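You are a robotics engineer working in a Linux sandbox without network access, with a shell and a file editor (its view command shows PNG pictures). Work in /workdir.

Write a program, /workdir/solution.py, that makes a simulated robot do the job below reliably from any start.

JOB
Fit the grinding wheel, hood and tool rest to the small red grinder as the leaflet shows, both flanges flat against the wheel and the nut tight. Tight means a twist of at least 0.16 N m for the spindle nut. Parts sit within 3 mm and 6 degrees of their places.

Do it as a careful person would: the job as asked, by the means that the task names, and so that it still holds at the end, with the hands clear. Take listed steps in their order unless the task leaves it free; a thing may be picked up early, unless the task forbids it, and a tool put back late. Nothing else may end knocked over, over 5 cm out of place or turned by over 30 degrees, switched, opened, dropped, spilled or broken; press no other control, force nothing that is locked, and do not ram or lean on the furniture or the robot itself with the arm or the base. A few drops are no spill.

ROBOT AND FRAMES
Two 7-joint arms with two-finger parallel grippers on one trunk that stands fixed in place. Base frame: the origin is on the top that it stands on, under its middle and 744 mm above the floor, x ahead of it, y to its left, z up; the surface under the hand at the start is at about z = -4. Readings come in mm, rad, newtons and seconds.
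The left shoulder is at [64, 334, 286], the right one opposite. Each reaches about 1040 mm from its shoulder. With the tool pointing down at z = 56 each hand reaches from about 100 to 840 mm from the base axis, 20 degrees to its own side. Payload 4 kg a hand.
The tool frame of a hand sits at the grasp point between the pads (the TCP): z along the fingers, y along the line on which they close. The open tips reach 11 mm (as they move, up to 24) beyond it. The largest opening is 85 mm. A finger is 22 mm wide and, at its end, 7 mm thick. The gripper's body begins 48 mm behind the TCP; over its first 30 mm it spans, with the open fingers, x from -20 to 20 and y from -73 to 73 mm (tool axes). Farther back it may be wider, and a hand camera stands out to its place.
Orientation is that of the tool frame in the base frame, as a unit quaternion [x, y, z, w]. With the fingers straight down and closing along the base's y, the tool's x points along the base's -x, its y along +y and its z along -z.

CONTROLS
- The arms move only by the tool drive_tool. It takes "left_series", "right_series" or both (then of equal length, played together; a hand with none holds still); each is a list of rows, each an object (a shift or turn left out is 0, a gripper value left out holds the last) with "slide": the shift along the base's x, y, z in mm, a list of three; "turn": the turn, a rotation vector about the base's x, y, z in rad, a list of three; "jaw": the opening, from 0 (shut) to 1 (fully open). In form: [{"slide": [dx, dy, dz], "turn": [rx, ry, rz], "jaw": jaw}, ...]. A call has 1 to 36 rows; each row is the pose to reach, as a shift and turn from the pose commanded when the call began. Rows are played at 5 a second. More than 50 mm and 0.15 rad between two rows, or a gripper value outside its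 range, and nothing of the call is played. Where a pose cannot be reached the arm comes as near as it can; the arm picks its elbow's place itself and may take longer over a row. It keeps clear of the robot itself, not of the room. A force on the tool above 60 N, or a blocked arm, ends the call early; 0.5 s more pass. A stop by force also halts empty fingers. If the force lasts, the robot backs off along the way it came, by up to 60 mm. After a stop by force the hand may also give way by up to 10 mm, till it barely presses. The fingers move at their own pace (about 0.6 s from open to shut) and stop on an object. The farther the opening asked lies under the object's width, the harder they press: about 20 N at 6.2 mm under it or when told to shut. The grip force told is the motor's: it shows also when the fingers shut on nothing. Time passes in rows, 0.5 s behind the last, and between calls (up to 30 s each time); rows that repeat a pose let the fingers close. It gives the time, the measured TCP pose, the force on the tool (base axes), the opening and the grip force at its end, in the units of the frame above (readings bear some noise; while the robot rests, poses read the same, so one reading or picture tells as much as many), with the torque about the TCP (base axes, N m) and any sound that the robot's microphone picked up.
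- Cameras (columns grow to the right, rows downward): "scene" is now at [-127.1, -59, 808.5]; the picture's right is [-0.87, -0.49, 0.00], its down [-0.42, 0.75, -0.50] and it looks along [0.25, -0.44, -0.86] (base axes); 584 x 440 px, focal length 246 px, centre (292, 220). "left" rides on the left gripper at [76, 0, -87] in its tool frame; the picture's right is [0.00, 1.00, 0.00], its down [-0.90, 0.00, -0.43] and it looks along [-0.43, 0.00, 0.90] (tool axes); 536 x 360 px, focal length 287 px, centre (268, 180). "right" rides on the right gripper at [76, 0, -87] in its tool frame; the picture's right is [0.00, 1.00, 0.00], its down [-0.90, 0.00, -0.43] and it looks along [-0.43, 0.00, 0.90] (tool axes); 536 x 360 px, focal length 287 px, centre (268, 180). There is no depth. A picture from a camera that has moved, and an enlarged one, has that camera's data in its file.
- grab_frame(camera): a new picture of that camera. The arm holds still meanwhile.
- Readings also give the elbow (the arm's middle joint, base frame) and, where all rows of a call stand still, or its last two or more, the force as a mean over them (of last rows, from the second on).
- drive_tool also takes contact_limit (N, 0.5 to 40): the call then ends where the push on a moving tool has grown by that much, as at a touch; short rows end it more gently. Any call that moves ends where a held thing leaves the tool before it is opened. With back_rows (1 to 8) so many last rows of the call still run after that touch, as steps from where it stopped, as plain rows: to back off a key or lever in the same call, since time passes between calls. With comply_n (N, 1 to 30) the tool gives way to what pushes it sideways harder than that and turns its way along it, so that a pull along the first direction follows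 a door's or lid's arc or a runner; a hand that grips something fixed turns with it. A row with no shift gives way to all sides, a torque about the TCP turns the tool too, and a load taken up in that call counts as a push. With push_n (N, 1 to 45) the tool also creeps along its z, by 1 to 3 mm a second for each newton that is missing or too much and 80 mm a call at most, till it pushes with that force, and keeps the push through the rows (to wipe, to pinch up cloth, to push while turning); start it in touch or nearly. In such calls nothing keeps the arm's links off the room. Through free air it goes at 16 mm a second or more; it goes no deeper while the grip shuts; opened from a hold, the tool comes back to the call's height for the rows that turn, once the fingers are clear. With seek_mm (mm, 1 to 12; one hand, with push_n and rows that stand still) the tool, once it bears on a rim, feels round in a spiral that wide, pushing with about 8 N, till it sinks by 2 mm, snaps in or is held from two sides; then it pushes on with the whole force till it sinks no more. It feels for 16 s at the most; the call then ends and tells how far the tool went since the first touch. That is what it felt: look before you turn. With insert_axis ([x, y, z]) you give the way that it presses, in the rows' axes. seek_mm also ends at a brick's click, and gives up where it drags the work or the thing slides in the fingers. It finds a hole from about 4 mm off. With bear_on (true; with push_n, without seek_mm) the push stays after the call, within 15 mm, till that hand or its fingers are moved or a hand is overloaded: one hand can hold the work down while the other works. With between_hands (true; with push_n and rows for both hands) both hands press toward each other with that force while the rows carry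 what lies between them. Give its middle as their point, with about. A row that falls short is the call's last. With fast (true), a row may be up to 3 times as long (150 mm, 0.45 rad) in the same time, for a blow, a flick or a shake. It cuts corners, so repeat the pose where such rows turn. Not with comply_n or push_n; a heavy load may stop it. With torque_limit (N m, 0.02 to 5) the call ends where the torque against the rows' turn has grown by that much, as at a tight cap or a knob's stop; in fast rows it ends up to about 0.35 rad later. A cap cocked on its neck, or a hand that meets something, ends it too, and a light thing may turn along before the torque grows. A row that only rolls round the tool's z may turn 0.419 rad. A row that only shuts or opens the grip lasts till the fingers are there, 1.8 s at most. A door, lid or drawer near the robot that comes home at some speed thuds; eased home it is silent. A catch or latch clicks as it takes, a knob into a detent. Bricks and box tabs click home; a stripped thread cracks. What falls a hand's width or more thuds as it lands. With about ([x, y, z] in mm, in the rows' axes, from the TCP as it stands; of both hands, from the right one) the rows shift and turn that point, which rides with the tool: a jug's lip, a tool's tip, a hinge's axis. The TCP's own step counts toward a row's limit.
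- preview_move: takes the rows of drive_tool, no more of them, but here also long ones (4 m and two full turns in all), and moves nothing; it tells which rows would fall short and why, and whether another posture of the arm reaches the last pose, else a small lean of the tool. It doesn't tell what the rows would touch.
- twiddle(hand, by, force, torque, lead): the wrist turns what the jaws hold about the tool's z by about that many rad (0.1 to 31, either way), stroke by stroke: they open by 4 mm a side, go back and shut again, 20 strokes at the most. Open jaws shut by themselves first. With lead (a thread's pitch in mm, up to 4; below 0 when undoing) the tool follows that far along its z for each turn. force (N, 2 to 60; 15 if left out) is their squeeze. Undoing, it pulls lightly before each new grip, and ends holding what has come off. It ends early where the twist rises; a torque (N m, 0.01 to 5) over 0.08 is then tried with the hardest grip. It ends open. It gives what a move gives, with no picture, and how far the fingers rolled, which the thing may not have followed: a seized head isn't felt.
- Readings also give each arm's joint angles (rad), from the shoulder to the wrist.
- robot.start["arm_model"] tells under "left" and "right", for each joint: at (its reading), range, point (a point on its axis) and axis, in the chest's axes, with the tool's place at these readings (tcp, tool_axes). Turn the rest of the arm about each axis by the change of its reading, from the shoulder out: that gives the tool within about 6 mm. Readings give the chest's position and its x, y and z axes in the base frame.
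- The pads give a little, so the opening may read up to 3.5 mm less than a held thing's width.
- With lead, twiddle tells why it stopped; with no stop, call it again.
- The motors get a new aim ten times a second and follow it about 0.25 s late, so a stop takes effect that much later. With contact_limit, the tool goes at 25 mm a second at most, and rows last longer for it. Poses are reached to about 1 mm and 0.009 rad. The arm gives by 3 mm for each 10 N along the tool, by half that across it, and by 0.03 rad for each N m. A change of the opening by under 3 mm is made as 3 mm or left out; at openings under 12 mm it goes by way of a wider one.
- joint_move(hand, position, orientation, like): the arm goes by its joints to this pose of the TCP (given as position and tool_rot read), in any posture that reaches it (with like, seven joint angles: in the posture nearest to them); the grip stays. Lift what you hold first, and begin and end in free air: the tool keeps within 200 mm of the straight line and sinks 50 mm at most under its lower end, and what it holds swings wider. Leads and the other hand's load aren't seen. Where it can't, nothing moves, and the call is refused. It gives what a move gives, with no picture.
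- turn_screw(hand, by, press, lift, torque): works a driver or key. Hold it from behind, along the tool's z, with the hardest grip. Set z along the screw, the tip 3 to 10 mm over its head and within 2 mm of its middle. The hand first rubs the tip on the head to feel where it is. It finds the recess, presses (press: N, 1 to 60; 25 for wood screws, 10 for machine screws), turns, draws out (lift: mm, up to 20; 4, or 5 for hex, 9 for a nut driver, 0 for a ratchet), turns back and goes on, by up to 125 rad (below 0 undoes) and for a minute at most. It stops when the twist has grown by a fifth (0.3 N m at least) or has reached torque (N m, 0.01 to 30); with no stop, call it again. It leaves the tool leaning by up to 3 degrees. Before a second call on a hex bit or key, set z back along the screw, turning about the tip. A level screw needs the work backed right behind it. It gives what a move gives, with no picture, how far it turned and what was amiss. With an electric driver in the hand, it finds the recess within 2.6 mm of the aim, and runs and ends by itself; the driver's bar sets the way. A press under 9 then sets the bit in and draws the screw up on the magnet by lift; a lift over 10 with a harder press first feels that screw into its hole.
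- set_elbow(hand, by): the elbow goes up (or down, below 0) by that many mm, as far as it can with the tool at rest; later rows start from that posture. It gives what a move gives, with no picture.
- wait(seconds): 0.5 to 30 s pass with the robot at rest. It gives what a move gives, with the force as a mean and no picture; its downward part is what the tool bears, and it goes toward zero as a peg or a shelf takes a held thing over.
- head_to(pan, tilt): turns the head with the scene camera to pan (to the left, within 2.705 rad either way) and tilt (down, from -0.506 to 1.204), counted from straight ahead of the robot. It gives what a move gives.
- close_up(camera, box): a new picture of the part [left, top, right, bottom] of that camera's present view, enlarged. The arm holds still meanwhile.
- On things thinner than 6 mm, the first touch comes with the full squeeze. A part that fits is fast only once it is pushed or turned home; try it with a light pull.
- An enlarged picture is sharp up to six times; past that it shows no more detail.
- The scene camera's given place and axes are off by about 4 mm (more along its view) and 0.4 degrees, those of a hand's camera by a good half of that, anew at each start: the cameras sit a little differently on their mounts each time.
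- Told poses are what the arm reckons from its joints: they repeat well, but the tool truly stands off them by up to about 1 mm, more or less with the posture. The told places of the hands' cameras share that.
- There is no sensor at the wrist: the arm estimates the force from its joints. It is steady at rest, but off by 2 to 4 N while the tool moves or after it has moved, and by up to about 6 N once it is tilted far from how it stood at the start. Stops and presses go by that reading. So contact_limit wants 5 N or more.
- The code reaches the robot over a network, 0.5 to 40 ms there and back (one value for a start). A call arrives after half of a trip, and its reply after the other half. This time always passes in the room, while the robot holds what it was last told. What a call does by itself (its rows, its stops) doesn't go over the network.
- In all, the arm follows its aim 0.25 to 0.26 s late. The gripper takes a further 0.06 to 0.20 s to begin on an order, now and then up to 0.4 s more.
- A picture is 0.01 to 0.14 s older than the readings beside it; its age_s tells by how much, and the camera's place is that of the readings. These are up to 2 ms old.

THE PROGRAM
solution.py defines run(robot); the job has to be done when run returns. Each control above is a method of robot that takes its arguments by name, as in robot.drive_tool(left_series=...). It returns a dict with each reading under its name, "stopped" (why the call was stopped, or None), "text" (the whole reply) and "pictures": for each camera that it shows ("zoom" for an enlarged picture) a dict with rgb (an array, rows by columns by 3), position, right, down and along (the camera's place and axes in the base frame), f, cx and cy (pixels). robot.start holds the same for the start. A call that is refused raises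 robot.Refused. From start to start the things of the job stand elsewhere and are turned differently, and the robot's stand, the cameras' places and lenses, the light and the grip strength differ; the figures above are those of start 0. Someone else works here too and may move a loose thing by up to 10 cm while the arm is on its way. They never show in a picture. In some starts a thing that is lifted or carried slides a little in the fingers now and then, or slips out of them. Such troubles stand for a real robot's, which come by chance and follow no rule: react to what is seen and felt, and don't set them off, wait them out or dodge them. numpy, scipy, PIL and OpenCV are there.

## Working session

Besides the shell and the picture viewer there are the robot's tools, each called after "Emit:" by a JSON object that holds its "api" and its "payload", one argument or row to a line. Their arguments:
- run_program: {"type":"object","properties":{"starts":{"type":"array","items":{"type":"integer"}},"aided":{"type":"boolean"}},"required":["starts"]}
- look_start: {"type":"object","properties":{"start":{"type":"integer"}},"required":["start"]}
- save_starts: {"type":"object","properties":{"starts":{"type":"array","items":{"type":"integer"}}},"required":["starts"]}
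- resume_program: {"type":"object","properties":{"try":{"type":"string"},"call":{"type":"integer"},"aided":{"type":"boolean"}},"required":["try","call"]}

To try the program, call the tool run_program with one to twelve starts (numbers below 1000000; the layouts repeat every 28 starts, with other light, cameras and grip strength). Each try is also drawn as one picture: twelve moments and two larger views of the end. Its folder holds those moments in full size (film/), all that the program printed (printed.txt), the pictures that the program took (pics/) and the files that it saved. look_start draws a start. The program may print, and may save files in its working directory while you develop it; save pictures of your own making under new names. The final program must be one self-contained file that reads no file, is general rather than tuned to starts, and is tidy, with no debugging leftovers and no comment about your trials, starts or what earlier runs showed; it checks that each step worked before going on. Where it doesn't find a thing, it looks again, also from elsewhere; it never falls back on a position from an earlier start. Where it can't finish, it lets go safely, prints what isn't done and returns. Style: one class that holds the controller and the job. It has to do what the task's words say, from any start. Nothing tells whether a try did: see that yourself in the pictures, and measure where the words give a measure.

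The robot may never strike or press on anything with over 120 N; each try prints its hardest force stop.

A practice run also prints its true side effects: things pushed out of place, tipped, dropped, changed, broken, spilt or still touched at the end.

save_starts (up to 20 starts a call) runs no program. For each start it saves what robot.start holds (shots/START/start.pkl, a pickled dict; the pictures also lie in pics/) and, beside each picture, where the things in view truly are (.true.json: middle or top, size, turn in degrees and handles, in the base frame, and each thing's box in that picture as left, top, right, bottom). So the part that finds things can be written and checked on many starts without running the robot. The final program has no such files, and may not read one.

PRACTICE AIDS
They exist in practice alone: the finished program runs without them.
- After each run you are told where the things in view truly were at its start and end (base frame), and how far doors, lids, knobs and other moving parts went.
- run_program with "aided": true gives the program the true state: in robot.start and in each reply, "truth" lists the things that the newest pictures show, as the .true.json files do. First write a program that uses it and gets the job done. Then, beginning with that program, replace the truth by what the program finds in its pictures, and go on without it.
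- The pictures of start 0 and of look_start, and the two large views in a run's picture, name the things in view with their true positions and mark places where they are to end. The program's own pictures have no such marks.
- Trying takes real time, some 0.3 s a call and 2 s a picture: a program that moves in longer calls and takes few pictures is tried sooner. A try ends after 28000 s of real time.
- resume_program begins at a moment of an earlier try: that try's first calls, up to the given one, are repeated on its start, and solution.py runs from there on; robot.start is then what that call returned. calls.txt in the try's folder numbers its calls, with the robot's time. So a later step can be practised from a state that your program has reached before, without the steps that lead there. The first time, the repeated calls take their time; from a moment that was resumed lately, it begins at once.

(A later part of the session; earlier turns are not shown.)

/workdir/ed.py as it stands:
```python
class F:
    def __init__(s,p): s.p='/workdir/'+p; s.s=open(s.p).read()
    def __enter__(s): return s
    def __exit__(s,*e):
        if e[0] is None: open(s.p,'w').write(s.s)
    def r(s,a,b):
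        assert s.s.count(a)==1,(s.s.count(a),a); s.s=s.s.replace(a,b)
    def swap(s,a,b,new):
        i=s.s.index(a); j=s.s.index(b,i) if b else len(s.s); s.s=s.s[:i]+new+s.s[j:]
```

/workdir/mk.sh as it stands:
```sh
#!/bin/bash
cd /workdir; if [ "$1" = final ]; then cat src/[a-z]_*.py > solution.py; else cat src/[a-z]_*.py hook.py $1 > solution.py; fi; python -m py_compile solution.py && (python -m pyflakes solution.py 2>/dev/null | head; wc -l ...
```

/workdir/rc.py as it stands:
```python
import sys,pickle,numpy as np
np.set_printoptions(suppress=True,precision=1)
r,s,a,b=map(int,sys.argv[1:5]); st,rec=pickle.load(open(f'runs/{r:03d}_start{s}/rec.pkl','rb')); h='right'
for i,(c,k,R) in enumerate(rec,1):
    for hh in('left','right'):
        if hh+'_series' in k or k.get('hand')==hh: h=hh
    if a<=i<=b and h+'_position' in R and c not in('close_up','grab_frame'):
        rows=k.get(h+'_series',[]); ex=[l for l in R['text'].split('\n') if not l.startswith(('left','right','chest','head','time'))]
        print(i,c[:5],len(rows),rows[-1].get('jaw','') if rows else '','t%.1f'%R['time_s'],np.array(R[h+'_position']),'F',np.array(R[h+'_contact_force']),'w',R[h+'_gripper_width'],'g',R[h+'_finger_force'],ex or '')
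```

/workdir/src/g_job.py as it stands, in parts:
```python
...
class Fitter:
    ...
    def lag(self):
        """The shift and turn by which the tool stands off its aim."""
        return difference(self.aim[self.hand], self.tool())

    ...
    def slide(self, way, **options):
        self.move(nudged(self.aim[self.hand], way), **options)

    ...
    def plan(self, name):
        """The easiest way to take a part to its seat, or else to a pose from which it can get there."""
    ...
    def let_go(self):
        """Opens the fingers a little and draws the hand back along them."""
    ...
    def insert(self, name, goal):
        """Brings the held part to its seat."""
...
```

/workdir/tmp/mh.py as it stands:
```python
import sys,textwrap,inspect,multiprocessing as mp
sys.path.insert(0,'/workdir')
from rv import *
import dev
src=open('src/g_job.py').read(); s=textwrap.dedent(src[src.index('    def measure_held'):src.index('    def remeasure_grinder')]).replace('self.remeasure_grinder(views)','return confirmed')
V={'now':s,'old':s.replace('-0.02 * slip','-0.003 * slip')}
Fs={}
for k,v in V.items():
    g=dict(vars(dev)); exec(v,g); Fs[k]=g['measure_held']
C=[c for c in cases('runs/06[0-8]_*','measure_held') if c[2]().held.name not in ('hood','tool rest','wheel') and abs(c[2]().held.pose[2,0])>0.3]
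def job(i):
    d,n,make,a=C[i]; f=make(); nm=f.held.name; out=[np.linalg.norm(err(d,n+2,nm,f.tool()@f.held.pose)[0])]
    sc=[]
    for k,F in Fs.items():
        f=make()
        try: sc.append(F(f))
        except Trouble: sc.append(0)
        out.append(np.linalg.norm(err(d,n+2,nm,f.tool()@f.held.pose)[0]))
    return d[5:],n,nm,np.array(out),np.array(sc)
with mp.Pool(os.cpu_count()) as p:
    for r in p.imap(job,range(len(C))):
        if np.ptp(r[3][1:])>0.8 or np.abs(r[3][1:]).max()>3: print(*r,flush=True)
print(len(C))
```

Emit:
{"api": "resume_program", "payload": {
  "try": "077_start256",
  "call": 491,
  "aided": true
}}

```text
start 256: the program ran to its end; ended at 685 s after 5 calls; force stops 0; side effects: none; picture: runs/078_start256/film.png
truly, at the start (base frame, mm): spacer collar middle [168.0, 2.0, 22.0], turned 28.0 degrees; wheel flange middle [189.0, -37.0, 34.0], turned -152.0 degrees; reducing bush middle [212.0, -80.0, 20.0], turned 28.0 degrees; grinding wheel middle [284.0, -215.0, 74.0], turned 28.0 degrees; wheel flange middle [237.0, -127.0, 34.0], turned 28.0 degrees; tool rest middle [310.0, 497.0, 30.0], turned -51.0 degrees; wheel hood middle [359.0, 450.0, 74.0], turned -89.0 degrees; spindle nut middle [258.0, -165.0, 27.0], turned 28.0 degrees; leaflet middle [527.0, 67.0, 142.0], turned -81.0 degrees; peg holder middle [423.0, 394.0, 17.0], turned -89.0 degrees; wheel rack middle [229.0, -111.0, 16.0], turned -62.0 degrees; burnt clutch shoe middle [385.0, 661.0, 10.0], turned -82.0 degrees
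truly, at the end (base frame, mm): spacer collar middle [288.0, 141.0, 102.0], turned 1.0 degrees; wheel flange middle [288.0, 129.0, 102.0], turned -179.0 degrees; reducing bush middle [288.0, 116.0, 102.0], turned 1.0 degrees; grinding wheel middle [307.0, 56.0, 63.0], turned -25.0 degrees; wheel flange middle [278.0, 0.0, 5.0], turned 26.0 degrees; wheel hood middle [359.0, 450.0, 74.0], turned -89.0 degrees; spindle nut middle [258.0, -165.0, 28.0], turned 28.0 degrees; leaflet middle [527.0, 67.0, 142.0], turned -81.0 degrees; wheel rack middle [229.0, -111.0, 16.0], turned -62.0 degrees; peg holder middle [423.0, 394.0, 17.0], turned -89.0 degrees
left [372.7, 71.4, 138.6] [0.2, 0.4, -0.1] 0.0
right [310.5, -71.5, 850.6] [3.0, 0.8, -0.9] 85.2
[([359.0, 450.0, 74.0], 3)]
[([359.0, 450.0, 74.0], 3)]
left [372.7, 71.3, 134.7] [-0.3, 0.6, 0.2] 0.0
right [310.5, -71.5, 850.6] [3.0, 0.7, -0.8] 85.2
[([359.0, 450.0, 74.0], 3)]
[([359.0, 450.0, 74.0], 3)]
```

```bash
cd /workdir && ./mk.sh final
```

```text
1821 solution.py
```

View /workdir/tmp/m.png

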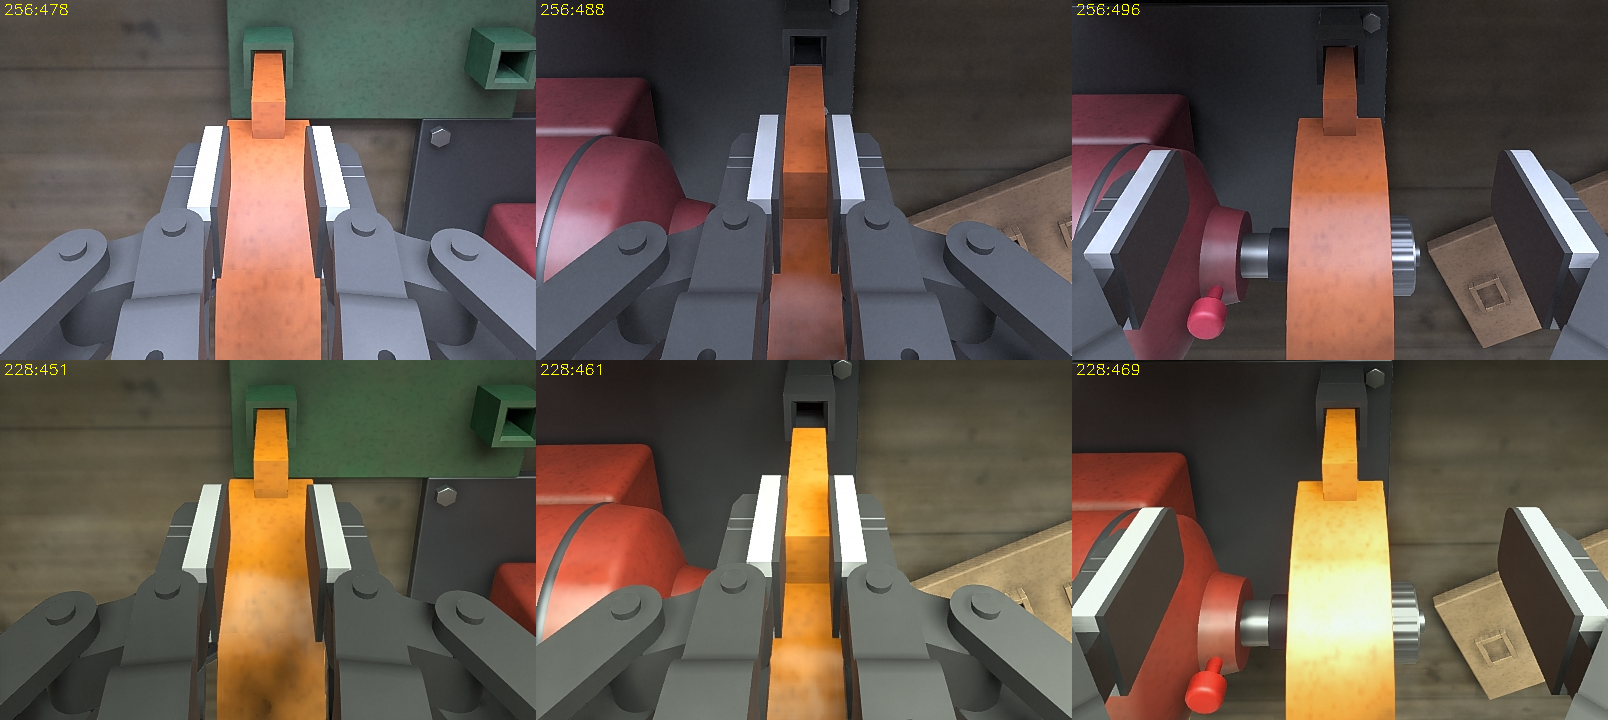

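```bash
cd /workdir && for x in "60 145" "62 136" "63 167"; do set -- $x; n=$(grep "held hood" runs/0$1_start$2/log.txt | tail -1 | awk '{print $1}'); echo == $x; python rc.py $1 $2 $((n+1)) $((n+4)) | cut -c1-200; grep "OFF hood" runs/0$1_start$2/log.txt; done
```

```text
== 60 145
837 drive 2  t1453.3 [ 389.8 -605.3  154.5] F [ 0.3 -0.7 -1. ] w 11.6 g 21.0 
838 drive 19  t1457.6 [ 389.8 -606.2  118.3] F [-0.8 -3.7  0.6] w 11.6 g 21.1 
839 drive 4  t1459.0 [ 390.8 -604.6  122.9] F [-1.9 -4.7 -1.8] w 11.9 g 21.3 
840 drive 5  t1463.2 [ 390.8 -605.9  117.2] F [-0.9 -1.4 -0.8] w 11.6 g 20.5 ['the right tool went since the first touch: [-0.7, -2.7, -7.7]', 'stopped in row 5 (right hand): it sank and bears again, 
 845  1468 OFF hood 2.2 0.027 [-1.5 -0.4 -2. ]
 881  1542 OFF hood 2.8 0.020 [-1.1 -2.4 -0.7]
== 62 136
527 drive 2  t745.6 [ 264.  -607.8  145.1] F [ 0.4 -1.  -1.5] w 11.7 g 39.0 
528 drive 13  t746.8 [ 264.2 -607.7  144.5] F [-0.1 -0.1 -0.7] w 11.7 g 38.8 ["stopped in row 4 (right hand): the force on the tool changed by as much as was asked; the commanded pose now lies on the 
529 drive 3  t747.9 [ 264.3 -606.9  140. ] F [0.4 0.3 0.6] w 11.7 g 38.0 
530 drive 11  t750.7 [ 264.2 -606.2  124.3] F [ 2.5  1.2 -1.2] w 11.7 g 38.4 ["stopped in row 11 (right hand): the force on the tool changed by as much as was asked; the commanded pose now lies on the
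 559   809 OFF hood 3.3 0.058 [ 3.3  0.6 -0.2]
 625   955 OFF hood 4.2 0.032 [ 2.2 -3.2  0.1]
== 63 167
619 drive 2  t940.8 [ 378.1 -431.3  105. ] F [ 2.1  1.3 -0.9] w 11.2 g 42.7 
620 drive 13  t944.0 [ 378.3 -430.3   84.4] F [ 2.3  1.1 -3.4] w 11.2 g 43.1 ["stopped in row 13 (right hand): the force on the tool changed by as much as was asked; the commanded pose now lies on the
621 drive 3  t945.1 [ 378.2 -430.4   83.9] F [1.5 2.7 6.7] w 11.2 g 42.8 
622 drive 5  t959.8 [ 377.4 -431.7   78.3] F [1.5 2.2 1.3] w 11.2 g 42.5 ['the right tool went since the first touch: [-1.0, -1.3, -5.4]', 'stopped in row 5 (right hand): it sank and bears again, or i
 627   964 OFF hood 3.7 0.033 [ 0.  -2.7 -2.8]
 661  1023 OFF hood 3.2 0.023 [ 1.3 -2.7 -0.6]
```

```bash
cd /workdir && python - <<'E'
from ed import F
with F('src/g_job.py') as f:
    f.r('''    def ease_on_wheel(self, home, way):
''','''    def bear_down(self):
        """Goes on down till the held hood bears; it would stay as high in its socket as it is left."""
        for _ in range(3):
            if self.lag()[0] @ Z < 2.2:
                self.slide(-3 * Z, step=2)

    def ease_on_wheel(self, home, way):
''')
    f.r('''            self.insert(name, plan.goal)
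            self.let_go()
''','''            self.insert(name, plan.goal)
            if name == "hood":
                self.bear_down()
            self.let_go()
''')
E
./mk.sh final && cp solution.py old/solution_079.py && cp -r src old/src_ctx13b
```

```text
1829 solution.py
```

Emit:
{"api": "run_program", "payload": {
  "starts": [261,262,263,264,265,266,268,269,270,271,272,284]
}}

```text
start 261: the program ran to its end; ended at 965 s after 667 calls; force stops 0; side effects: none; picture: runs/079_start261/film.png
truly, at the start (base frame, mm): wheel flange middle [189.0, -35.0, 27.0], turned 152.0 degrees; grinding wheel middle [103.0, -200.0, 63.0], turned -28.0 degrees; tool rest middle [566.0, 298.0, 23.0], turned 112.0 degrees; wheel hood middle [499.0, 482.0, 63.0], turned -159.0 degrees; spindle nut middle [127.0, -154.0, 20.0], turned -28.0 degrees; leaflet middle [547.0, 23.0, 118.0], turned -122.0 degrees; peg holder middle [471.0, 409.0, 11.0], turned -159.0 degrees; relined clutch shoe middle [595.0, 548.0, 5.0], turned -135.0 degrees
truly, at the end (base frame, mm): spacer collar middle [292.0, 135.0, 89.0], turned -41.0 degrees; grinding wheel middle [277.0, 117.0, 88.0], turned 139.0 degrees; wheel flange middle [269.0, 108.0, 89.0], turned -41.0 degrees; tool rest middle [218.0, 167.0, 65.0], turned -131.0 degrees; wheel hood middle [291.0, 104.0, 96.0], turned -131.0 degrees; spindle nut middle [261.0, 99.0, 90.0], turned -41.0 degrees; wheel rack middle [153.0, -104.0, 10.0], turned -118.0 degrees; leaflet middle [547.0, 23.0, 118.0], turned -122.0 degrees; peg holder middle [471.0, 409.0, 11.0], turned -159.0 degrees
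joint_move was refused: it found no way there; nothing moved
the tool rest has slipped
the tool rest has slipped

start 262: the program ran to its end; ended at 850 s after 556 calls; force stops 0; side effects: none; picture: runs/079_start262/film.png
truly, at the start (base frame, mm): spacer collar middle [311.0, -619.0, 19.0], turned -31.0 degrees; wheel flange middle [290.0, -654.0, 31.0], turned 149.0 degrees; reducing bush middle [267.0, -693.0, 17.0], turned -31.0 degrees; grinding wheel middle [195.0, -816.0, 67.0], turned -31.0 degrees; wheel flange middle [242.0, -736.0, 31.0], turned -31.0 degrees; tool rest middle [188.0, -97.0, 36.0], turned -151.0 degrees; wheel hood middle [180.0, -33.0, 67.0], turned -109.0 degrees; spindle nut middle [221.0, -771.0, 24.0], turned -31.0 degrees; burnt clutch shoe middle [363.0, 90.0, 8.0], turned -87.0 degrees; peg holder middle [218.0, -102.0, 15.0], turned -109.0 degrees; leaflet middle [496.0, -389.0, 121.0], turned -95.0 degrees; burnt clutch shoe middle [369.0, 165.0, 8.0], turned -94.0 degrees; relined clutch shoe middle [219.0, 98.0, 8.0], turned -98.0 degrees; relined clutch shoe middle [374.0, 238.0, 8.0], turned -107.0 degrees; relined clutch shoe middle [224.0, 173.0, 8.0], turned -89.0 degrees
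truly, at the end (base frame, mm): spacer collar middle [226.0, -415.0, 94.0], turned -5.0 degrees; wheel flange middle [225.0, -426.0, 94.0], turned 175.0 degrees; grinding wheel middle [224.0, -439.0, 93.0], turned -5.0 degrees; tool rest middle [147.0, -434.0, 70.0], turned -94.0 degrees; wheel hood middle [244.0, -439.0, 100.0], turned -94.0 degrees; spindle nut middle [223.0, -462.0, 94.0], turned 176.0 degrees; leaflet middle [496.0, -389.0, 121.0], turned -95.0 degrees; peg holder middle [218.0, -102.0, 15.0], turned -109.0 degrees; wheel rack middle [250.0, -722.0, 14.0], turned -121.0 degrees

start 263: the program ran to its end; ended at 711 s after 512 calls; force stops 0; side effects: none; picture: runs/079_start263/film.png
truly, at the start (base frame, mm): wheel flange middle [230.0, -74.0, 24.0], turned 171.0 degrees; reducing bush middle [223.0, -119.0, 11.0], turned -9.0 degrees; grinding wheel middle [201.0, -262.0, 61.0], turned -9.0 degrees; wheel flange middle [215.0, -169.0, 24.0], turned -9.0 degrees; tool rest middle [326.0, 397.0, 20.0], turned -29.0 degrees; wheel hood middle [184.0, 452.0, 61.0], turned -125.0 degrees; spindle nut middle [209.0, -209.0, 18.0], turned -9.0 degrees; leaflet middle [539.0, 83.0, 129.0], turned -93.0 degrees; wheel rack middle [218.0, -152.0, 7.0], turned -99.0 degrees; burnt clutch shoe middle [401.0, 570.0, 2.0], turned -87.0 degrees; peg holder middle [202.0, 375.0, 8.0], turned -125.0 degrees
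truly, at the end (base frame, mm): spacer collar middle [261.0, 65.0, 88.0], turned -4.0 degrees; grinding wheel middle [259.0, 41.0, 87.0], turned -4.0 degrees; wheel flange middle [258.0, 29.0, 88.0], turned -4.0 degrees; tool rest middle [180.0, 46.0, 64.0], turned -94.0 degrees; wheel hood middle [279.0, 40.0, 95.0], turned -94.0 degrees; spindle nut middle [257.0, 17.0, 88.0], turned -4.0 degrees; leaflet middle [539.0, 83.0, 129.0], turned -93.0 degrees; wheel rack middle [218.0, -152.0, 7.0], turned -99.0 degrees; peg holder middle [202.0, 375.0, 8.0], turned -125.0 degrees

start 264: the program ran to its end; ended at 821 s after 548 calls; force stops 0; side effects: none; picture: runs/079_start264/film.png
truly, at the start (base frame, mm): spacer collar middle [265.0, 46.0, 20.0], turned -24.0 degrees; wheel flange middle [248.0, 9.0, 32.0], turned 156.0 degrees; grinding wheel middle [170.0, -163.0, 69.0], turned -24.0 degrees; wheel flange middle [209.0, -78.0, 32.0], turned -24.0 degrees; tool rest middle [313.0, 488.0, 38.0], turned -124.0 degrees; wheel hood middle [190.0, 509.0, 69.0], turned -51.0 degrees; spindle nut middle [192.0, -115.0, 25.0], turned -24.0 degrees; leaflet middle [498.0, 151.0, 130.0], turned -93.0 degrees; wheel rack middle [216.0, -63.0, 15.0], turned -114.0 degrees; peg holder middle [269.0, 505.0, 16.0], turned -51.0 degrees; burnt clutch shoe middle [291.0, 682.0, 10.0], turned -82.0 degrees
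truly, at the end (base frame, mm): spacer collar middle [199.0, 167.0, 95.0], turned 1.0 degrees; grinding wheel middle [200.0, 143.0, 94.0], turned 1.0 degrees; wheel flange middle [200.0, 130.0, 95.0], turned 1.0 degrees; tool rest middle [122.0, 141.0, 71.0], turned -89.0 degrees; wheel hood middle [220.0, 144.0, 102.0], turned -89.0 degrees; spindle nut middle [201.0, 119.0, 96.0], turned 1.0 degrees; leaflet middle [498.0, 151.0, 130.0], turned -93.0 degrees; wheel rack middle [216.0, -63.0, 15.0], turned -114.0 degrees

start 265: the program ran to its end; ended at 806 s after 539 calls; force stops 0; side effects: none; picture: runs/079_start265/film.png
truly, at the start (base frame, mm): spacer collar middle [191.0, -4.0, 15.0], turned 11.0 degrees; wheel flange middle [199.0, -44.0, 27.0], turned -169.0 degrees; reducing bush middle [208.0, -89.0, 13.0], turned 11.0 degrees; grinding wheel middle [237.0, -232.0, 64.0], turned 11.0 degrees; wheel flange middle [218.0, -139.0, 27.0], turned 11.0 degrees; tool rest middle [377.0, 493.0, 23.0], turned -101.0 degrees; wheel hood middle [149.0, 570.0, 64.0], turned -95.0 degrees; spindle nut middle [226.0, -180.0, 20.0], turned 11.0 degrees; leaflet middle [541.0, 115.0, 123.0], turned -90.0 degrees; wheel rack middle [215.0, -122.0, 10.0], turned -79.0 degrees; burnt clutch shoe middle [295.0, 678.0, 4.0], turned -77.0 degrees; peg holder middle [204.0, 512.0, 11.0], turned -95.0 degrees; burnt clutch shoe middle [288.0, 752.0, 4.0], turned -84.0 degrees
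truly, at the end (base frame, mm): spacer collar middle [245.0, 156.0, 91.0], turned 6.0 degrees; grinding wheel middle [247.0, 132.0, 90.0], turned 6.0 degrees; wheel flange middle [248.0, 119.0, 91.0], turned 6.0 degrees; tool rest middle [168.0, 123.0, 66.0], turned -84.0 degrees; wheel hood middle [267.0, 134.0, 98.0], turned -84.0 degrees; spindle nut middle [250.0, 107.0, 91.0], turned 6.0 degrees; leaflet middle [541.0, 115.0, 123.0], turned -90.0 degrees; wheel rack middle [215.0, -122.0, 10.0], turned -79.0 degrees

start 266: the program ran to its end; ended at 896 s after 599 calls; force stops 0; side effects: none; picture: runs/079_start266/film.png
truly, at the start (base frame, mm): spacer collar middle [248.0, -303.0, 20.0], turned 15.0 degrees; wheel flange middle [259.0, -344.0, 32.0], turned -165.0 degrees; reducing bush middle [271.0, -389.0, 18.0], turned 15.0 degrees; grinding wheel middle [311.0, -533.0, 71.0], turned 15.0 degrees; wheel flange middle [285.0, -440.0, 32.0], turned 15.0 degrees; tool rest middle [342.0, 131.0, 28.0], turned 16.0 degrees; wheel hood middle [120.0, 192.0, 70.0], turned -67.0 degrees; spindle nut middle [296.0, -480.0, 25.0], turned 15.0 degrees; leaflet middle [510.0, -137.0, 139.0], turned -82.0 degrees; wheel rack middle [281.0, -423.0, 15.0], turned -75.0 degrees
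truly, at the end (base frame, mm): spacer collar middle [212.0, -155.0, 98.0], turned 1.0 degrees; wheel flange middle [213.0, -167.0, 98.0], turned -179.0 degrees; grinding wheel middle [213.0, -180.0, 97.0], turned 1.0 degrees; tool rest middle [132.0, -182.0, 73.0], turned -89.0 degrees; wheel hood middle [234.0, -179.0, 105.0], turned -89.0 degrees; spindle nut middle [213.0, -204.0, 98.0], turned 1.0 degrees; leaflet middle [510.0, -137.0, 139.0], turned -82.0 degrees; wheel rack middle [281.0, -423.0, 15.0], turned -75.0 degrees; peg holder middle [198.0, 166.0, 16.0], turned -66.0 degrees

start 268: the program ran to its end; ended at 834 s after 579 calls; force stops 0; side effects: none; picture: runs/079_start268/film.png
truly, at the start (base frame, mm): spacer collar middle [438.0, -104.0, 17.0], turned -28.0 degrees; wheel flange middle [419.0, -139.0, 29.0], turned 152.0 degrees; reducing bush middle [398.0, -178.0, 16.0], turned -28.0 degrees; grinding wheel middle [332.0, -302.0, 65.0], turned -28.0 degrees; wheel flange middle [375.0, -222.0, 29.0], turned -28.0 degrees; tool rest middle [338.0, 352.0, 34.0], turned -18.0 degrees; wheel hood middle [252.0, 396.0, 65.0], turned -87.0 degrees; spindle nut middle [356.0, -257.0, 22.0], turned -28.0 degrees; wheel rack middle [383.0, -207.0, 12.0], turned -118.0 degrees; leaflet middle [619.0, 64.0, 129.0], turned -84.0 degrees; peg holder middle [312.0, 348.0, 13.0], turned -87.0 degrees
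truly, at the end (base frame, mm): spacer collar middle [300.0, 65.0, 91.0], turned 2.0 degrees; grinding wheel middle [301.0, 42.0, 90.0], turned 1.0 degrees; wheel flange middle [301.0, 30.0, 91.0], turned -179.0 degrees; tool rest middle [224.0, 40.0, 67.0], turned -88.0 degrees; wheel hood middle [320.0, 43.0, 98.0], turned -88.0 degrees; spindle nut middle [301.0, 19.0, 91.0], turned -178.0 degrees; wheel rack middle [383.0, -207.0, 12.0], turned -118.0 degrees; leaflet middle [619.0, 64.0, 129.0], turned -84.0 degrees; peg holder middle [312.0, 348.0, 13.0], turned -87.0 degrees
the outer flange has slipped
the outer flange has slipped

start 269: the program ran to its end; ended at 1032 s after 713 calls; force stops 1, the hardest at 60 N; side effects: none; picture: runs/079_start269/film.png
truly, at the start (base frame, mm): spacer collar middle [234.0, 40.0, 15.0], turned -32.0 degrees; wheel flange middle [211.0, 5.0, 27.0], turned 148.0 degrees; grinding wheel middle [107.0, -159.0, 65.0], turned -32.0 degrees; wheel flange middle [158.0, -78.0, 27.0], turned -32.0 degrees; tool rest middle [518.0, 294.0, 23.0], turned -59.0 degrees; wheel hood middle [413.0, 545.0, 65.0], turned -117.0 degrees; spindle nut middle [136.0, -113.0, 20.0], turned -32.0 degrees; leaflet middle [457.0, -86.0, 131.0], turned -131.0 degrees; peg holder middle [442.0, 470.0, 11.0], turned -117.0 degrees; relined clutch shoe middle [575.0, 596.0, 4.0], turned -136.0 degrees; wheel rack middle [168.0, -63.0, 10.0], turned -122.0 degrees
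truly, at the end (base frame, mm): spacer collar middle [263.0, 186.0, 92.0], turned -42.0 degrees; grinding wheel middle [246.0, 168.0, 91.0], turned -43.0 degrees; wheel flange middle [238.0, 158.0, 92.0], turned -43.0 degrees; tool rest middle [187.0, 221.0, 67.0], turned -132.0 degrees; wheel hood middle [262.0, 154.0, 99.0], turned -132.0 degrees; spindle nut middle [230.0, 149.0, 92.0], turned 138.0 degrees; wheel rack middle [168.0, -63.0, 10.0], turned -122.0 degrees; leaflet middle [457.0, -86.0, 131.0], turned -131.0 degrees
the inner flange has slipped
the inner flange has slipped
stopped in row 8 (left hand): the force on the tool passed its limit at 60 N (the readings are from after the stop); the commanded pose is now the measured one

start 270: the program ran to its end; ended at 1374 s after 832 calls; force stops 0; side effects: none; picture: runs/079_start270/film.png
truly, at the start (base frame, mm): wheel flange middle [211.0, 13.0, 30.0], turned -177.0 degrees; reducing bush middle [214.0, -33.0, 17.0], turned 3.0 degrees; grinding wheel middle [222.0, -178.0, 67.0], turned 3.0 degrees; wheel flange middle [217.0, -84.0, 30.0], turned 3.0 degrees; tool rest middle [328.0, 469.0, 26.0], turned -129.0 degrees; wheel hood middle [132.0, 542.0, 67.0], turned -104.0 degrees; spindle nut middle [219.0, -125.0, 23.0], turned 3.0 degrees; leaflet middle [493.0, 175.0, 131.0], turned -97.0 degrees; wheel rack middle [216.0, -67.0, 13.0], turned -87.0 degrees; peg holder middle [177.0, 476.0, 14.0], turned -104.0 degrees; burnt clutch shoe middle [367.0, 656.0, 8.0], turned -87.0 degrees; relined clutch shoe middle [223.0, 664.0, 7.0], turned -98.0 degrees
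truly, at the end (base frame, mm): spacer collar middle [230.0, 150.0, 94.0], turned -4.0 degrees; grinding wheel middle [228.0, 126.0, 93.0], turned -4.0 degrees; wheel flange middle [227.0, 113.0, 94.0], turned -4.0 degrees; tool rest middle [149.0, 131.0, 70.0], turned -94.0 degrees; wheel hood middle [248.0, 125.0, 101.0], turned -94.0 degrees; spindle nut middle [226.0, 102.0, 95.0], turned -4.0 degrees; wheel rack middle [216.0, -67.0, 13.0], turned -87.0 degrees; leaflet middle [493.0, 175.0, 131.0], turned -97.0 degrees; peg holder middle [177.0, 476.0, 14.0], turned -104.0 degrees
the tool rest is not where it should be
joint_move was refused: it found no way there; nothing moved
joint_move was refused: it found no way there; nothing moved
joint_move was refused: it found no way there; nothing moved
joint_move was refused: it found no way there; nothing moved
the tool rest cannot be put down
joint_move was refused: it found no way there; nothing moved
joint_move was refused: it found no way there; nothing moved
the tool rest does not go to its seat
the tool rest is the wrong way round in the fingers

start 271: the program ran to its end; ended at 721 s after 479 calls; force stops 0; side effects: none; picture: runs/079_start271/film.png
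truly, at the start (base frame, mm): spacer collar middle [172.0, -552.0, 12.0], turned 7.0 degrees; wheel flange middle [177.0, -592.0, 23.0], turned -173.0 degrees; reducing bush middle [182.0, -637.0, 10.0], turned 7.0 degrees; grinding wheel middle [198.0, -777.0, 60.0], turned 7.0 degrees; wheel flange middle [188.0, -686.0, 23.0], turned 7.0 degrees; tool rest middle [215.0, -265.0, 29.0], turned -79.0 degrees; wheel hood middle [145.0, -230.0, 59.0], turned -67.0 degrees; spindle nut middle [192.0, -725.0, 17.0], turned 7.0 degrees; wheel rack middle [186.0, -669.0, 7.0], turned -83.0 degrees; burnt clutch shoe middle [395.0, -14.0, 1.0], turned -79.0 degrees; burnt clutch shoe middle [391.0, 61.0, 1.0], turned -86.0 degrees; relined clutch shoe middle [387.0, 134.0, 1.0], turned -99.0 degrees
truly, at the end (base frame, mm): spacer collar middle [324.0, -531.0, 86.0], turned 4.0 degrees; wheel flange middle [325.0, -542.0, 86.0], turned -176.0 degrees; grinding wheel middle [325.0, -555.0, 85.0], turned 4.0 degrees; tool rest middle [249.0, -560.0, 62.0], turned -86.0 degrees; wheel hood middle [345.0, -553.0, 92.0], turned -86.0 degrees; spindle nut middle [327.0, -578.0, 86.0], turned 4.0 degrees; leaflet middle [583.0, -544.0, 128.0], turned -89.0 degrees; wheel rack middle [185.0, -669.0, 7.0], turned -83.0 degrees; peg holder middle [219.0, -255.0, 8.0], turned -67.0 degrees

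start 272: the program ran to its end; ended at 1338 s after 818 calls; force stops 0; side effects: none; picture: runs/079_start272/film.png
truly, at the start (base frame, mm): spacer collar middle [555.0, -459.0, 14.0], turned 46.0 degrees; wheel flange middle [584.0, -488.0, 26.0], turned -134.0 degrees; reducing bush middle [616.0, -519.0, 12.0], turned 46.0 degrees; grinding wheel middle [719.0, -619.0, 62.0], turned 46.0 degrees; wheel flange middle [652.0, -554.0, 26.0], turned 46.0 degrees; tool rest middle [369.0, -161.0, 22.0], turned -83.0 degrees; wheel hood middle [129.0, -163.0, 62.0], turned -35.0 degrees; spindle nut middle [681.0, -583.0, 19.0], turned 46.0 degrees; leaflet middle [771.0, -284.0, 118.0], turned -39.0 degrees; burnt clutch shoe middle [252.0, 70.0, 3.0], turned -45.0 degrees
truly, at the end (base frame, mm): spacer collar middle [488.0, -397.0, 89.0], turned 38.0 degrees; wheel flange middle [496.0, -406.0, 89.0], turned -141.0 degrees; grinding wheel middle [504.0, -416.0, 88.0], turned 39.0 degrees; tool rest middle [455.0, -455.0, 62.0], turned -51.0 degrees; wheel hood middle [519.0, -404.0, 95.0], turned -52.0 degrees; spindle nut middle [518.0, -435.0, 89.0], turned -142.0 degrees; wheel rack middle [640.0, -543.0, 9.0], turned -44.0 degrees; leaflet middle [771.0, -284.0, 118.0], turned -39.0 degrees
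the inner flange has slipped
the inner flange has slipped
the inner flange has slipped
neither hand can take the inner flange to its place
neither hand can take the inner flange to its place
neither hand can take the inner flange to its place
neither hand can take the inner flange to its place
neither hand can take the inner flange to its place
neither hand can take the inner flange to its place
neither hand can take the inner flange to its place
the inner flange has slipped
the inner flange has slipped
the hood has slipped

start 284: the program ran to its end; ended at 782 s after 531 calls; force stops 0; side effects: none; picture: runs/079_start284/film.png
truly, at the start (base frame, mm): spacer collar middle [168.0, 2.0, 22.0], turned 28.0 degrees; wheel flange middle [189.0, -37.0, 34.0], turned -152.0 degrees; reducing bush middle [212.0, -80.0, 20.0], turned 28.0 degrees; grinding wheel middle [284.0, -215.0, 74.0], turned 28.0 degrees; wheel flange middle [237.0, -127.0, 34.0], turned 28.0 degrees; tool rest middle [310.0, 497.0, 30.0], turned -51.0 degrees; wheel hood middle [359.0, 450.0, 74.0], turned -89.0 degrees; spindle nut middle [258.0, -165.0, 27.0], turned 28.0 degrees; leaflet middle [527.0, 67.0, 142.0], turned -81.0 degrees; wheel rack middle [229.0, -111.0, 16.0], turned -62.0 degrees
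truly, at the end (base frame, mm): spacer collar middle [288.0, 141.0, 102.0], turned 1.0 degrees; grinding wheel middle [288.0, 116.0, 101.0], turned 1.0 degrees; wheel flange middle [288.0, 102.0, 102.0], turned 1.0 degrees; tool rest middle [205.0, 115.0, 76.0], turned -89.0 degrees; wheel hood middle [309.0, 116.0, 110.0], turned -89.0 degrees; spindle nut middle [289.0, 90.0, 103.0], turned -179.0 degrees; leaflet middle [527.0, 67.0, 142.0], turned -81.0 degrees; wheel rack middle [229.0, -111.0, 16.0], turned -62.0 degrees; peg holder middle [423.0, 394.0, 17.0], turned -89.0 degrees
```

```bash
cd /workdir && python - <<'E'
from PIL import Image, ImageDraw
import glob
fs=sorted(glob.glob('runs/079_start272/pics/*.png'),key=lambda f:int(f.split('/')[-1].split('_')[0]))[-9:]
W,H=536,360
m=Image.new('RGB',(W*3,H*3))
for i,n in enumerate(fs):
    im=Image.open(n).convert('RGB'); im.thumbnail((W,H))
    ImageDraw.Draw(im).text((3,3),n.split('/')[-1],fill='yellow')
    m.paste(im,(i%3*W,i//3*H))
m.save('tmp/m2.png')
E
tail -50 runs/079_start272/calls.txt | awk '{printf "%s:%.1f%s ", $1, $2-p, ($4=="drive_tool"?"":"("$4")"); p=$2}'
```

```text
769:1260.3 770:1.6 771:3.1 772:0.9(set_elbow) 773:7.7 774:1.7 775:1.7 776:0.1(grab_frame) 777:0.0(close_up) 778:2.2 779:4.0 780:1.1 781:0.7 782:1.0 783:1.5 784:1.3 785:0.1(close_up) 786:2.0 787:0.8(set_elbow) 788:2.7 789:0.7 790:0.1(close_up) 791:1.3 792:0.1(close_up) 793:0.8 794:2.3 795:1.6 796:1.6 797:3.3 798:0.8(set_elbow) 799:6.0 800:2.1 801:0.0(grab_frame) 802:0.1(close_up) 803:3.3 804:3.9 805:1.2 806:3.5 807:0.7 808:1.0 809:1.5 810:1.1 811:0.1(close_up) 812:0.9 813:0.9(set_elbow) 814:3.1 815:0.7 816:0.1(grab_frame) 817:0.7 818:0.0(close_up) 
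```

View /workdir/tmp/m2.png

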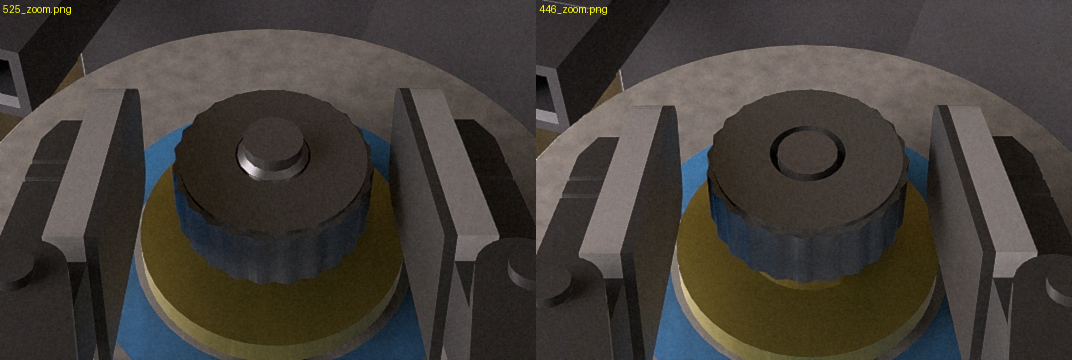

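```bash
cd /workdir; cmp solution.py old/solution_079.py && echo same; cat mh.py; ls runs/*/cases.pkl | wc -l; grep -n "def rest_model" -A14 src/c_kit.py; grep -n "tool rest\|^REST" src/c_kit.py src/f_grasp.py; python - <<'E'
from PIL import Image, ImageDraw
import glob
fs=sorted(glob.glob('runs/079_start268/pics/*zoom.png'),key=lambda f:int(f.split('/')[-1].split('_')[0]))
fs=[fs[-12],fs[-16]]
W,H=536,360
m=Image.new('RGB',(W*2,H))
for i,n in enumerate(fs):
    im=Image.open(n).convert('RGB'); im.thumbnail((W,H))
    ImageDraw.Draw(im).text((3,3),n.split('/')[-1],fill='yellow')
    m.paste(im,(i*W,0))
m.save('tmp/m2.png')
E
```

```text
same
from rv import *
import sys
import dev
_b=dev.best_of; B=[0]
def bo(r): r=_b(r); B[0]=r[0]; return r
dev.best_of=bo
rng=np.random.default_rng(0); R={}
for d,n,make,a in cases(sys.argv[1],'measure_held'):
    f=make(); name=f.held.name
    if len(sys.argv)>2 and name[:3] not in sys.argv[2]: continue
    e0=err(d,n,name,f.tool()@f.held.pose)[0]
    if e0[2]<-4: continue
    for up in (0,rng.uniform(3,8),rng.uniform(8,18)):
        if up+e0[2]>24: continue
        f=make(); f.held=f.held._replace(pose=inverse(f.tool())@shift(z=up)@f.tool()@f.held.pose); f.remeasure_grinder=lambda v:0
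        try: f.measure_held(); e=err(d,n,name,f.tool()@f.held.pose)[0]
        except Trouble as t: e=np.full(3,99.)
        R.setdefault((name,up>0),[]).append((np.linalg.norm(e-(e0 if np.linalg.norm(e0)<2.5 else 0)),d[14:],n,B[0]))
for name in PARTS:
    if (name,False) in R: print(name[:6],*('| %d min %.2f med %.1f '%(len(R[name,u]),min(r[3] for r in R[name,u]),np.median([r[0] for r in R[name,u]]))+' '.join('%.1f(%s:%d %.2f)'%r for r in sorted(R[name,u])[::-1][:3]) for u in (False,True)))
183
53:def rest_model():
54-    profile = [(-16, -10), (16, -10), (16, 0), (-13.2, 0), (-13.2, 4.8), (-16, 4.8)]
55-    pieces = block((-24, -16, -10), (24, 16, 0)) + block((-24, -16, 0), (24, -13.2, 4.8))
56-    for x in (-24, 24):
57-        pieces += loop([(x, *corner) for corner in profile], 2)
58-    for corner in profile:
59-        pieces += line((-24, *corner), (24, *corner), 2)
60-    return model_of(pieces + box((-6, -5.5, -53), (6, 6.5, -9), 2) + paint("grey", (-17, 0, 17), (-9, 9), [-5]))
61-
62-
63-def leaflet_model():
64-    def face(x, rise):
65-        return x, 147 * rise - 96, 263 * rise + 2
66-
67-    pieces = loop([face(-210, 0), face(210, 0), face(210, 1), face(-210, 1)], 10)
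src/c_kit.py:102:    "tool rest": Part(rest_model(), (SOCKET_X, -SOCKET_Y - 0.5, -1.5), 48),
src/f_grasp.py:53:REST_SITES = ([(shift(z=-4) @ ACROSS, 48, 0), (shift(0, -10, -3) @ ACROSS @ turn(np.pi / 24 * Y), 48, 0.5)]
```

View /workdir/tmp/m2.png

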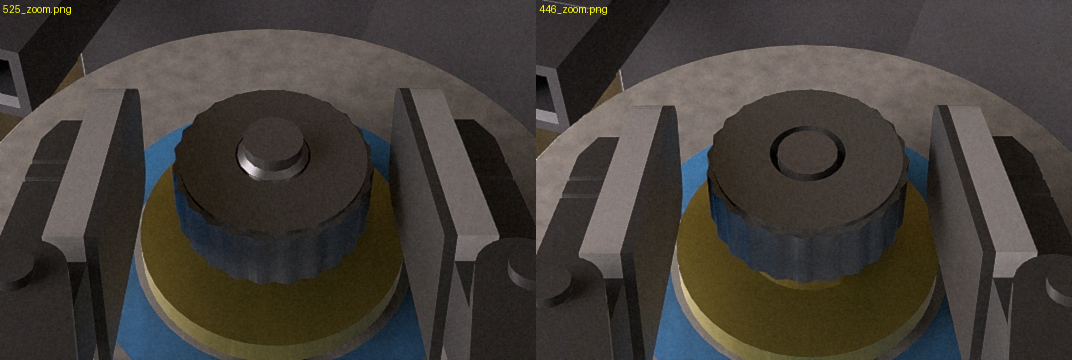

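```bash
cd /workdir && cat rv.py; cat runs/079_start272/pics/871_zoom.json; ls runs/079_start272/pics | head -14 | tr '\n' ' '; sed -n 1,80p src/f_grasp.py
```

```text
# rebuild views of an old run
import pickle,glob,re,functools
from dev import *
_MODELS = dict({n: p.model for n, p in PARTS.items()}, G=GRINDER, R=RACK, H=HOLDER, B=BENCH, T=TRUNK, C=COLUMN, L=LEAFLET)
@functools.lru_cache(None)
def load(d):
    st,rec=pickle.load(open(d+'/rec.pkl','rb'))
    files=sorted(glob.glob(d+'/pics/*.png'),key=lambda p:int(p.split('/')[-1].split('_')[0]))
    calls=[i+1 for i,c in enumerate(rec) if c[2].get('pictures')]
    u=pickle.Unpickler(open(d+'/state_collar.pkl','rb')); u.persistent_load=_MODELS.get
    return rec,dict(zip(calls,files[-len(calls):])),u.load()[1]
def view_at(d,n):
    rec,files,S=load(d); c,k,R=rec[n-1]; p=dict(list(R['pictures'].values())[0]); p['rgb']=cv2.imread(files[n])[:,:,::-1]; cam=k['camera']
    st=next(r[2] for r in rec[n-1::-1] if 'right_position' in r[2])
    scr=[t for nm,t in S['things'].items() if nm!='bench' and nm not in PARTS]
    if cam in HANDS: scr.append((fingers(st[cam+'_gripper_width']),pose_of(st[cam+'_position'],Rotation.from_quat(st[cam+'_tool_rot']).as_matrix())))
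    return dict(view_of(p,S['mount'][cam],scr),source=cam)
def truth_at(d,n,name):
    rec=load(d)[0]
    for r in rec[n-1::-1]:
        T=[t for t in r[2].get('truth',[]) if t['name']==name]
        if T: return T
def fits(d,tag):
    for l in open(d+'/log.txt'):
        m=re.match(r'\s*(\d+)\s+\d+\s+fit (\d+) %s_(.*?) share (\S+) \d+ \[(.*?)\] y(\S+) t(\S+) .*?(?:ERR \[(.*?)\].*)?$'%tag,l)
        if m: yield int(m[1]),int(m[2]),m[3],float(m[4]),np.array(m[5].split(),float),float(m[6]),float(m[7]),np.array(m[8].split(),float) if m[8] else None
def overlay(view, items,k=1):
    im = np.ascontiguousarray((255 * (view['rgb'][:, :, ::-1] / 255.) ** .8).astype(np.uint8)); im=cv2.resize(im,None,fx=k,fy=k,interpolation=cv2.INTER_CUBIC)
    for model, pose in items:
        f = probe(view, model, pose, .5)
        if not f: continue
        ok = (f['weights'] * (np.abs(f['offsets']) < max(1, .25 * f['zoom']))).max(1)
        for p, o in zip(f['pixels']*k, ok): cv2.circle(im, tuple(((p - .5) * 16).astype(int).tolist()), 14, (0, 255, 0) if o > .4 else (255, 0, 255), -1, cv2.LINE_AA, 4)
    return im
def fitter(d):
    f=Fitter.__new__(Fitter); vars(f).update(load(d)[2]); return f
def redo_close(d,n,name,pos):
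    f=fitter(d); z=view_at(d,n); f.enlarge=lambda *a: z; m=PARTS[name].model
    mid=on_level(z,np.array(z['rgb'].shape[1::-1])/2,max(pos[2]-(20 if name=='tool rest' else 0),f.bench+12) if name!='hood' else f.bench+55)
    return f.close_look(name,z,[shift(*mid)@sized(f.size)@shift(*-m['middle'])])
NM={'collar': 'spacer collar', 'inner flange': 'wheel flange', 'outer flange': 'wheel flange', 'bush': 'reducing bush', 'wheel': 'grinding wheel', 'nut': 'spindle nut', 'hood': 'wheel hood', 'tool rest': 'tool rest'}
MID = {'inner flange': (-2.5, 0, 0), 'outer flange': (2.5, 0, 0), 'hood': (0, 23.3, 9.7), 'tool rest': (0, 0, -24.1)}
def err(d,n,name,pose):
    mid=carry(pose,MID.get(name,(0,0,0))); t=min(truth_at(d,n,NM[name]),key=lambda t:np.linalg.norm(mid-t['centre']))
    return mid-t['centre'],t
def cases(pat,kind):
    for d in sorted(glob.glob(pat)):
        if not (os.path.exists(d+'/cases.pkl') and os.path.exists(d+'/state_collar.pkl')): continue
        u=pickle.Unpickler(open(d+'/cases.pkl','rb')); u.persistent_load=_MODELS.get; rec,files,_=load(d)
        st=pickle.load(open(d+'/rec.pkl','rb'))[0]
        for c,p in st['pictures'].items(): p['rgb']=np.zeros((360,536,3),np.uint8)
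        for k,n,S,a in u.load():
            if k!=kind: continue
            def make(n=n,S=S,rec=rec,files=files,st=st):
                f=Fitter.__new__(Fitter); vars(f).update({k:(dict(v) if isinstance(v,dict) else v) for k,v in S.items()}); f.held=f.held and Held(*f.held[:2],float(f.held[2])); f.n=n
                f.robot=type('R',(),{'start':st}); f.bare=load(d)[2]['bare']
                def call(control,**k):
                    f.n+=1; return {'pictures':{a:dict(p,rgb=cv2.imread(files[f.n])[:,:,::-1]) for a,p in rec[f.n-1][2]['pictures'].items()}}
                f.call=call; return f
            yield d,n,make,a
{"position": [431.4, -475.0, 237.3], "right": [0.6251, -0.7804, -0.0064], "down": [-0.7754, -0.6201, -0.1196], "along": [0.0894, 0.0798, -0.9928], "f": 991.7, "cx": 290.5, "cy": 155.8, "age_s": 0.044}000_left.json 000_left.png 000_right.json 000_right.png 000_scene.json 000_scene.png 002_zoom.json 002_zoom.png 004_right.json 004_right.png 008_zoom.json 008_zoom.png 010_left.json 010_left.png # ---------------------------------------------------------------- ways to hold the parts
# A pinch is the pose of the finger tips, with z back along the fingers, the width between them and a cost.

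Grasp = collections.namedtuple("Grasp", "tool width cost")
Plan = collections.namedtuple("Plan", "hand grasp start goal final")
ROLLS = (0, *np.outer((0.15, 0.3, 0.5, 0.75, 1.05, 1.4, 1.75, 2.1, 2.45, 2.8), (-1, 1)).ravel(), np.pi)
APPROACH = np.array([shift(z=-back) for back in (130, 45, 0)])
ACROSS = turn(np.pi / 2 * Z)
PLAY = 10


def by_corner(x, lean):
    """Finger tips that slant to a round part's axis, with their leading corner at x."""
    return shift(x, 0, 8 * (lean - 0.8)) @ turn(lean * Y) @ shift(x=11)


def ring_pinches(name, size):
    part = PARTS[name]
    free = min((BOARD + part.radius - part.pocket[3]) * size - 2.4, 8)
    square = [(shift(x=out) @ turn(lean * Y) @ shift(z=-over), part.width, (out / 11) ** 2 + (8 - over) / 6)
              for out in (0, 3, 6, 9, 11) for lean in (0, -0.2, 0.2, -0.4, 0.4) for over in {8, free, 0.7 * free}]
    pinches = square + [(ABOUT_FACE @ tips, width, cost + 2) for tips, width, cost in square if "flange" in name]
    pinches += [(shift(np.mean(part.faces) * size, 0, over) @ ACROSS, np.ptp(part.faces), 4) for over in (-3, 3)]
    rim = min(np.abs(part.faces)) * size
    for flip, face in zip((ABOUT_FACE, ALONE), part.faces):
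        bites = [(-rim - 2.5, part.width, 1.5), (1.1 - rim, part.width, 1.2 + 2 / rim)]
        bites.append((rim + 1.1, 24.2, 2.3) if abs(face) * size > rim + 4 else (max(rim - 6, -rim), part.width, 2.3))
        if "flange" in name or flip is ALONE:
            pinches += [(flip @ by_corner(x, lean), width, cost)
                        for x, width, cost in bites for lean in (0.55, 0.8, 1.05, 1.28)]
    return pinches


def wheel_pinches(size):
    """By its faces; or, for a wheel that lies, between its rim and its bore."""
    return ([(flip @ shift(z=out * size) @ ACROSS, 16, (out - 30) / 10)
             for out in (30, 44) for flip in (ALONE, ABOUT_FACE)]
            + [(shift(y=side * size) @ by_corner(8 * size - 5, 0.8), 53, 2) for side in (-36, 36)])


def site_pinches(sites, size):
    """From all round each site, which is a pose with y along the closing line, a width and a cost."""
    return [(rigid(sized(size) @ site) @ turn(angle * Y) @ shift(aside, 0, -depth) @ flip, width,
             cost + abs(aside) / 30 + (17 - depth) ** 2 / 200)
            for site, width, cost in sites for angle in np.arange(24) * np.pi / 12
            for aside in (0, -6, 6) for depth in (5, 11, 17) for flip in (ALONE, ABOUT_FACE)]


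HOOD_SITES = ([(shift(0, SOCKET_Y, 8) @ ACROSS, 12, 0), (shift(0, SOCKET_Y, -25), 12, 1.5)]
              + [(turn(angle * X) @ shift(y=71) @ ACROSS, 32, 1 + angle) for angle in (0.5, 0.9, 1.3)]
              + [(turn(angle * X) @ shift(x, y), width, 2 + angle) for angle in (0.4, 1.1, 1.8)
                 for x, y, width in ((14, 72.1, 3.8), (-15, 63.8, 20.5))])
REST_SITES = ([(shift(z=-4) @ ACROSS, 48, 0), (shift(0, -10, -3) @ ACROSS @ turn(np.pi / 24 * Y), 48, 0.5)]
              + [(shift(x, 0, -4), 32, 0.4 + abs(x) / 20) for x in (0, -19, 19)]
              + [(shift(0, 0.5, -40) @ side, 12, 1) for side in (ALONE, ACROSS)]
              + [(shift(x, y, -5) @ turn(np.pi / 2 * X), 10, 1.5) for x, y in ((0, 10), (-17, 3), (17, 3))])


@functools.lru_cache(None)
def grasps(name, size):
    """Ways to hold a part, with the tool's pose given in the part's frame."""
    if name in STACK:
        pinches = wheel_pinches(size) if name == "wheel" else ring_pinches(name, size)
    else:
        pinches = site_pinches(HOOD_SITES if name == "hood" else REST_SITES, size)
    if name == "hood":  # its shell would hide the peg from a camera on that side
        pinches = [(tips, width, cost + (tips[1, 0] < 0)) for tips, width, cost in pinches]
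    found = [Grasp(tips @ DOWN @ shift(z=-tip_reach(width * size)), width * size, cost)
             for tips, width, cost in pinches]
    points = size * PARTS[name].model["edge"][:, :3]

    def clear(grasp):
        x, _, z = carry(inverse(grasp.tool), points).T
        return (z > -42 - (np.abs(x) - 45).clip(0)).all() and all(
            gaps(fingers(grasp.width + play), grasp.tool, points).min() > 1.4 for play in (4, PLAY))

    return found if name in STACK else list(filter(clear, found))


def in_grip(model, pose, width):
```

Emit:
{"api": "save_starts", "payload": {
  "starts": [272]
}}

```text
shots/272: start.pkl, pics/000_scene.true.json, pics/000_right.true.json, pics/000_left.true.json
```

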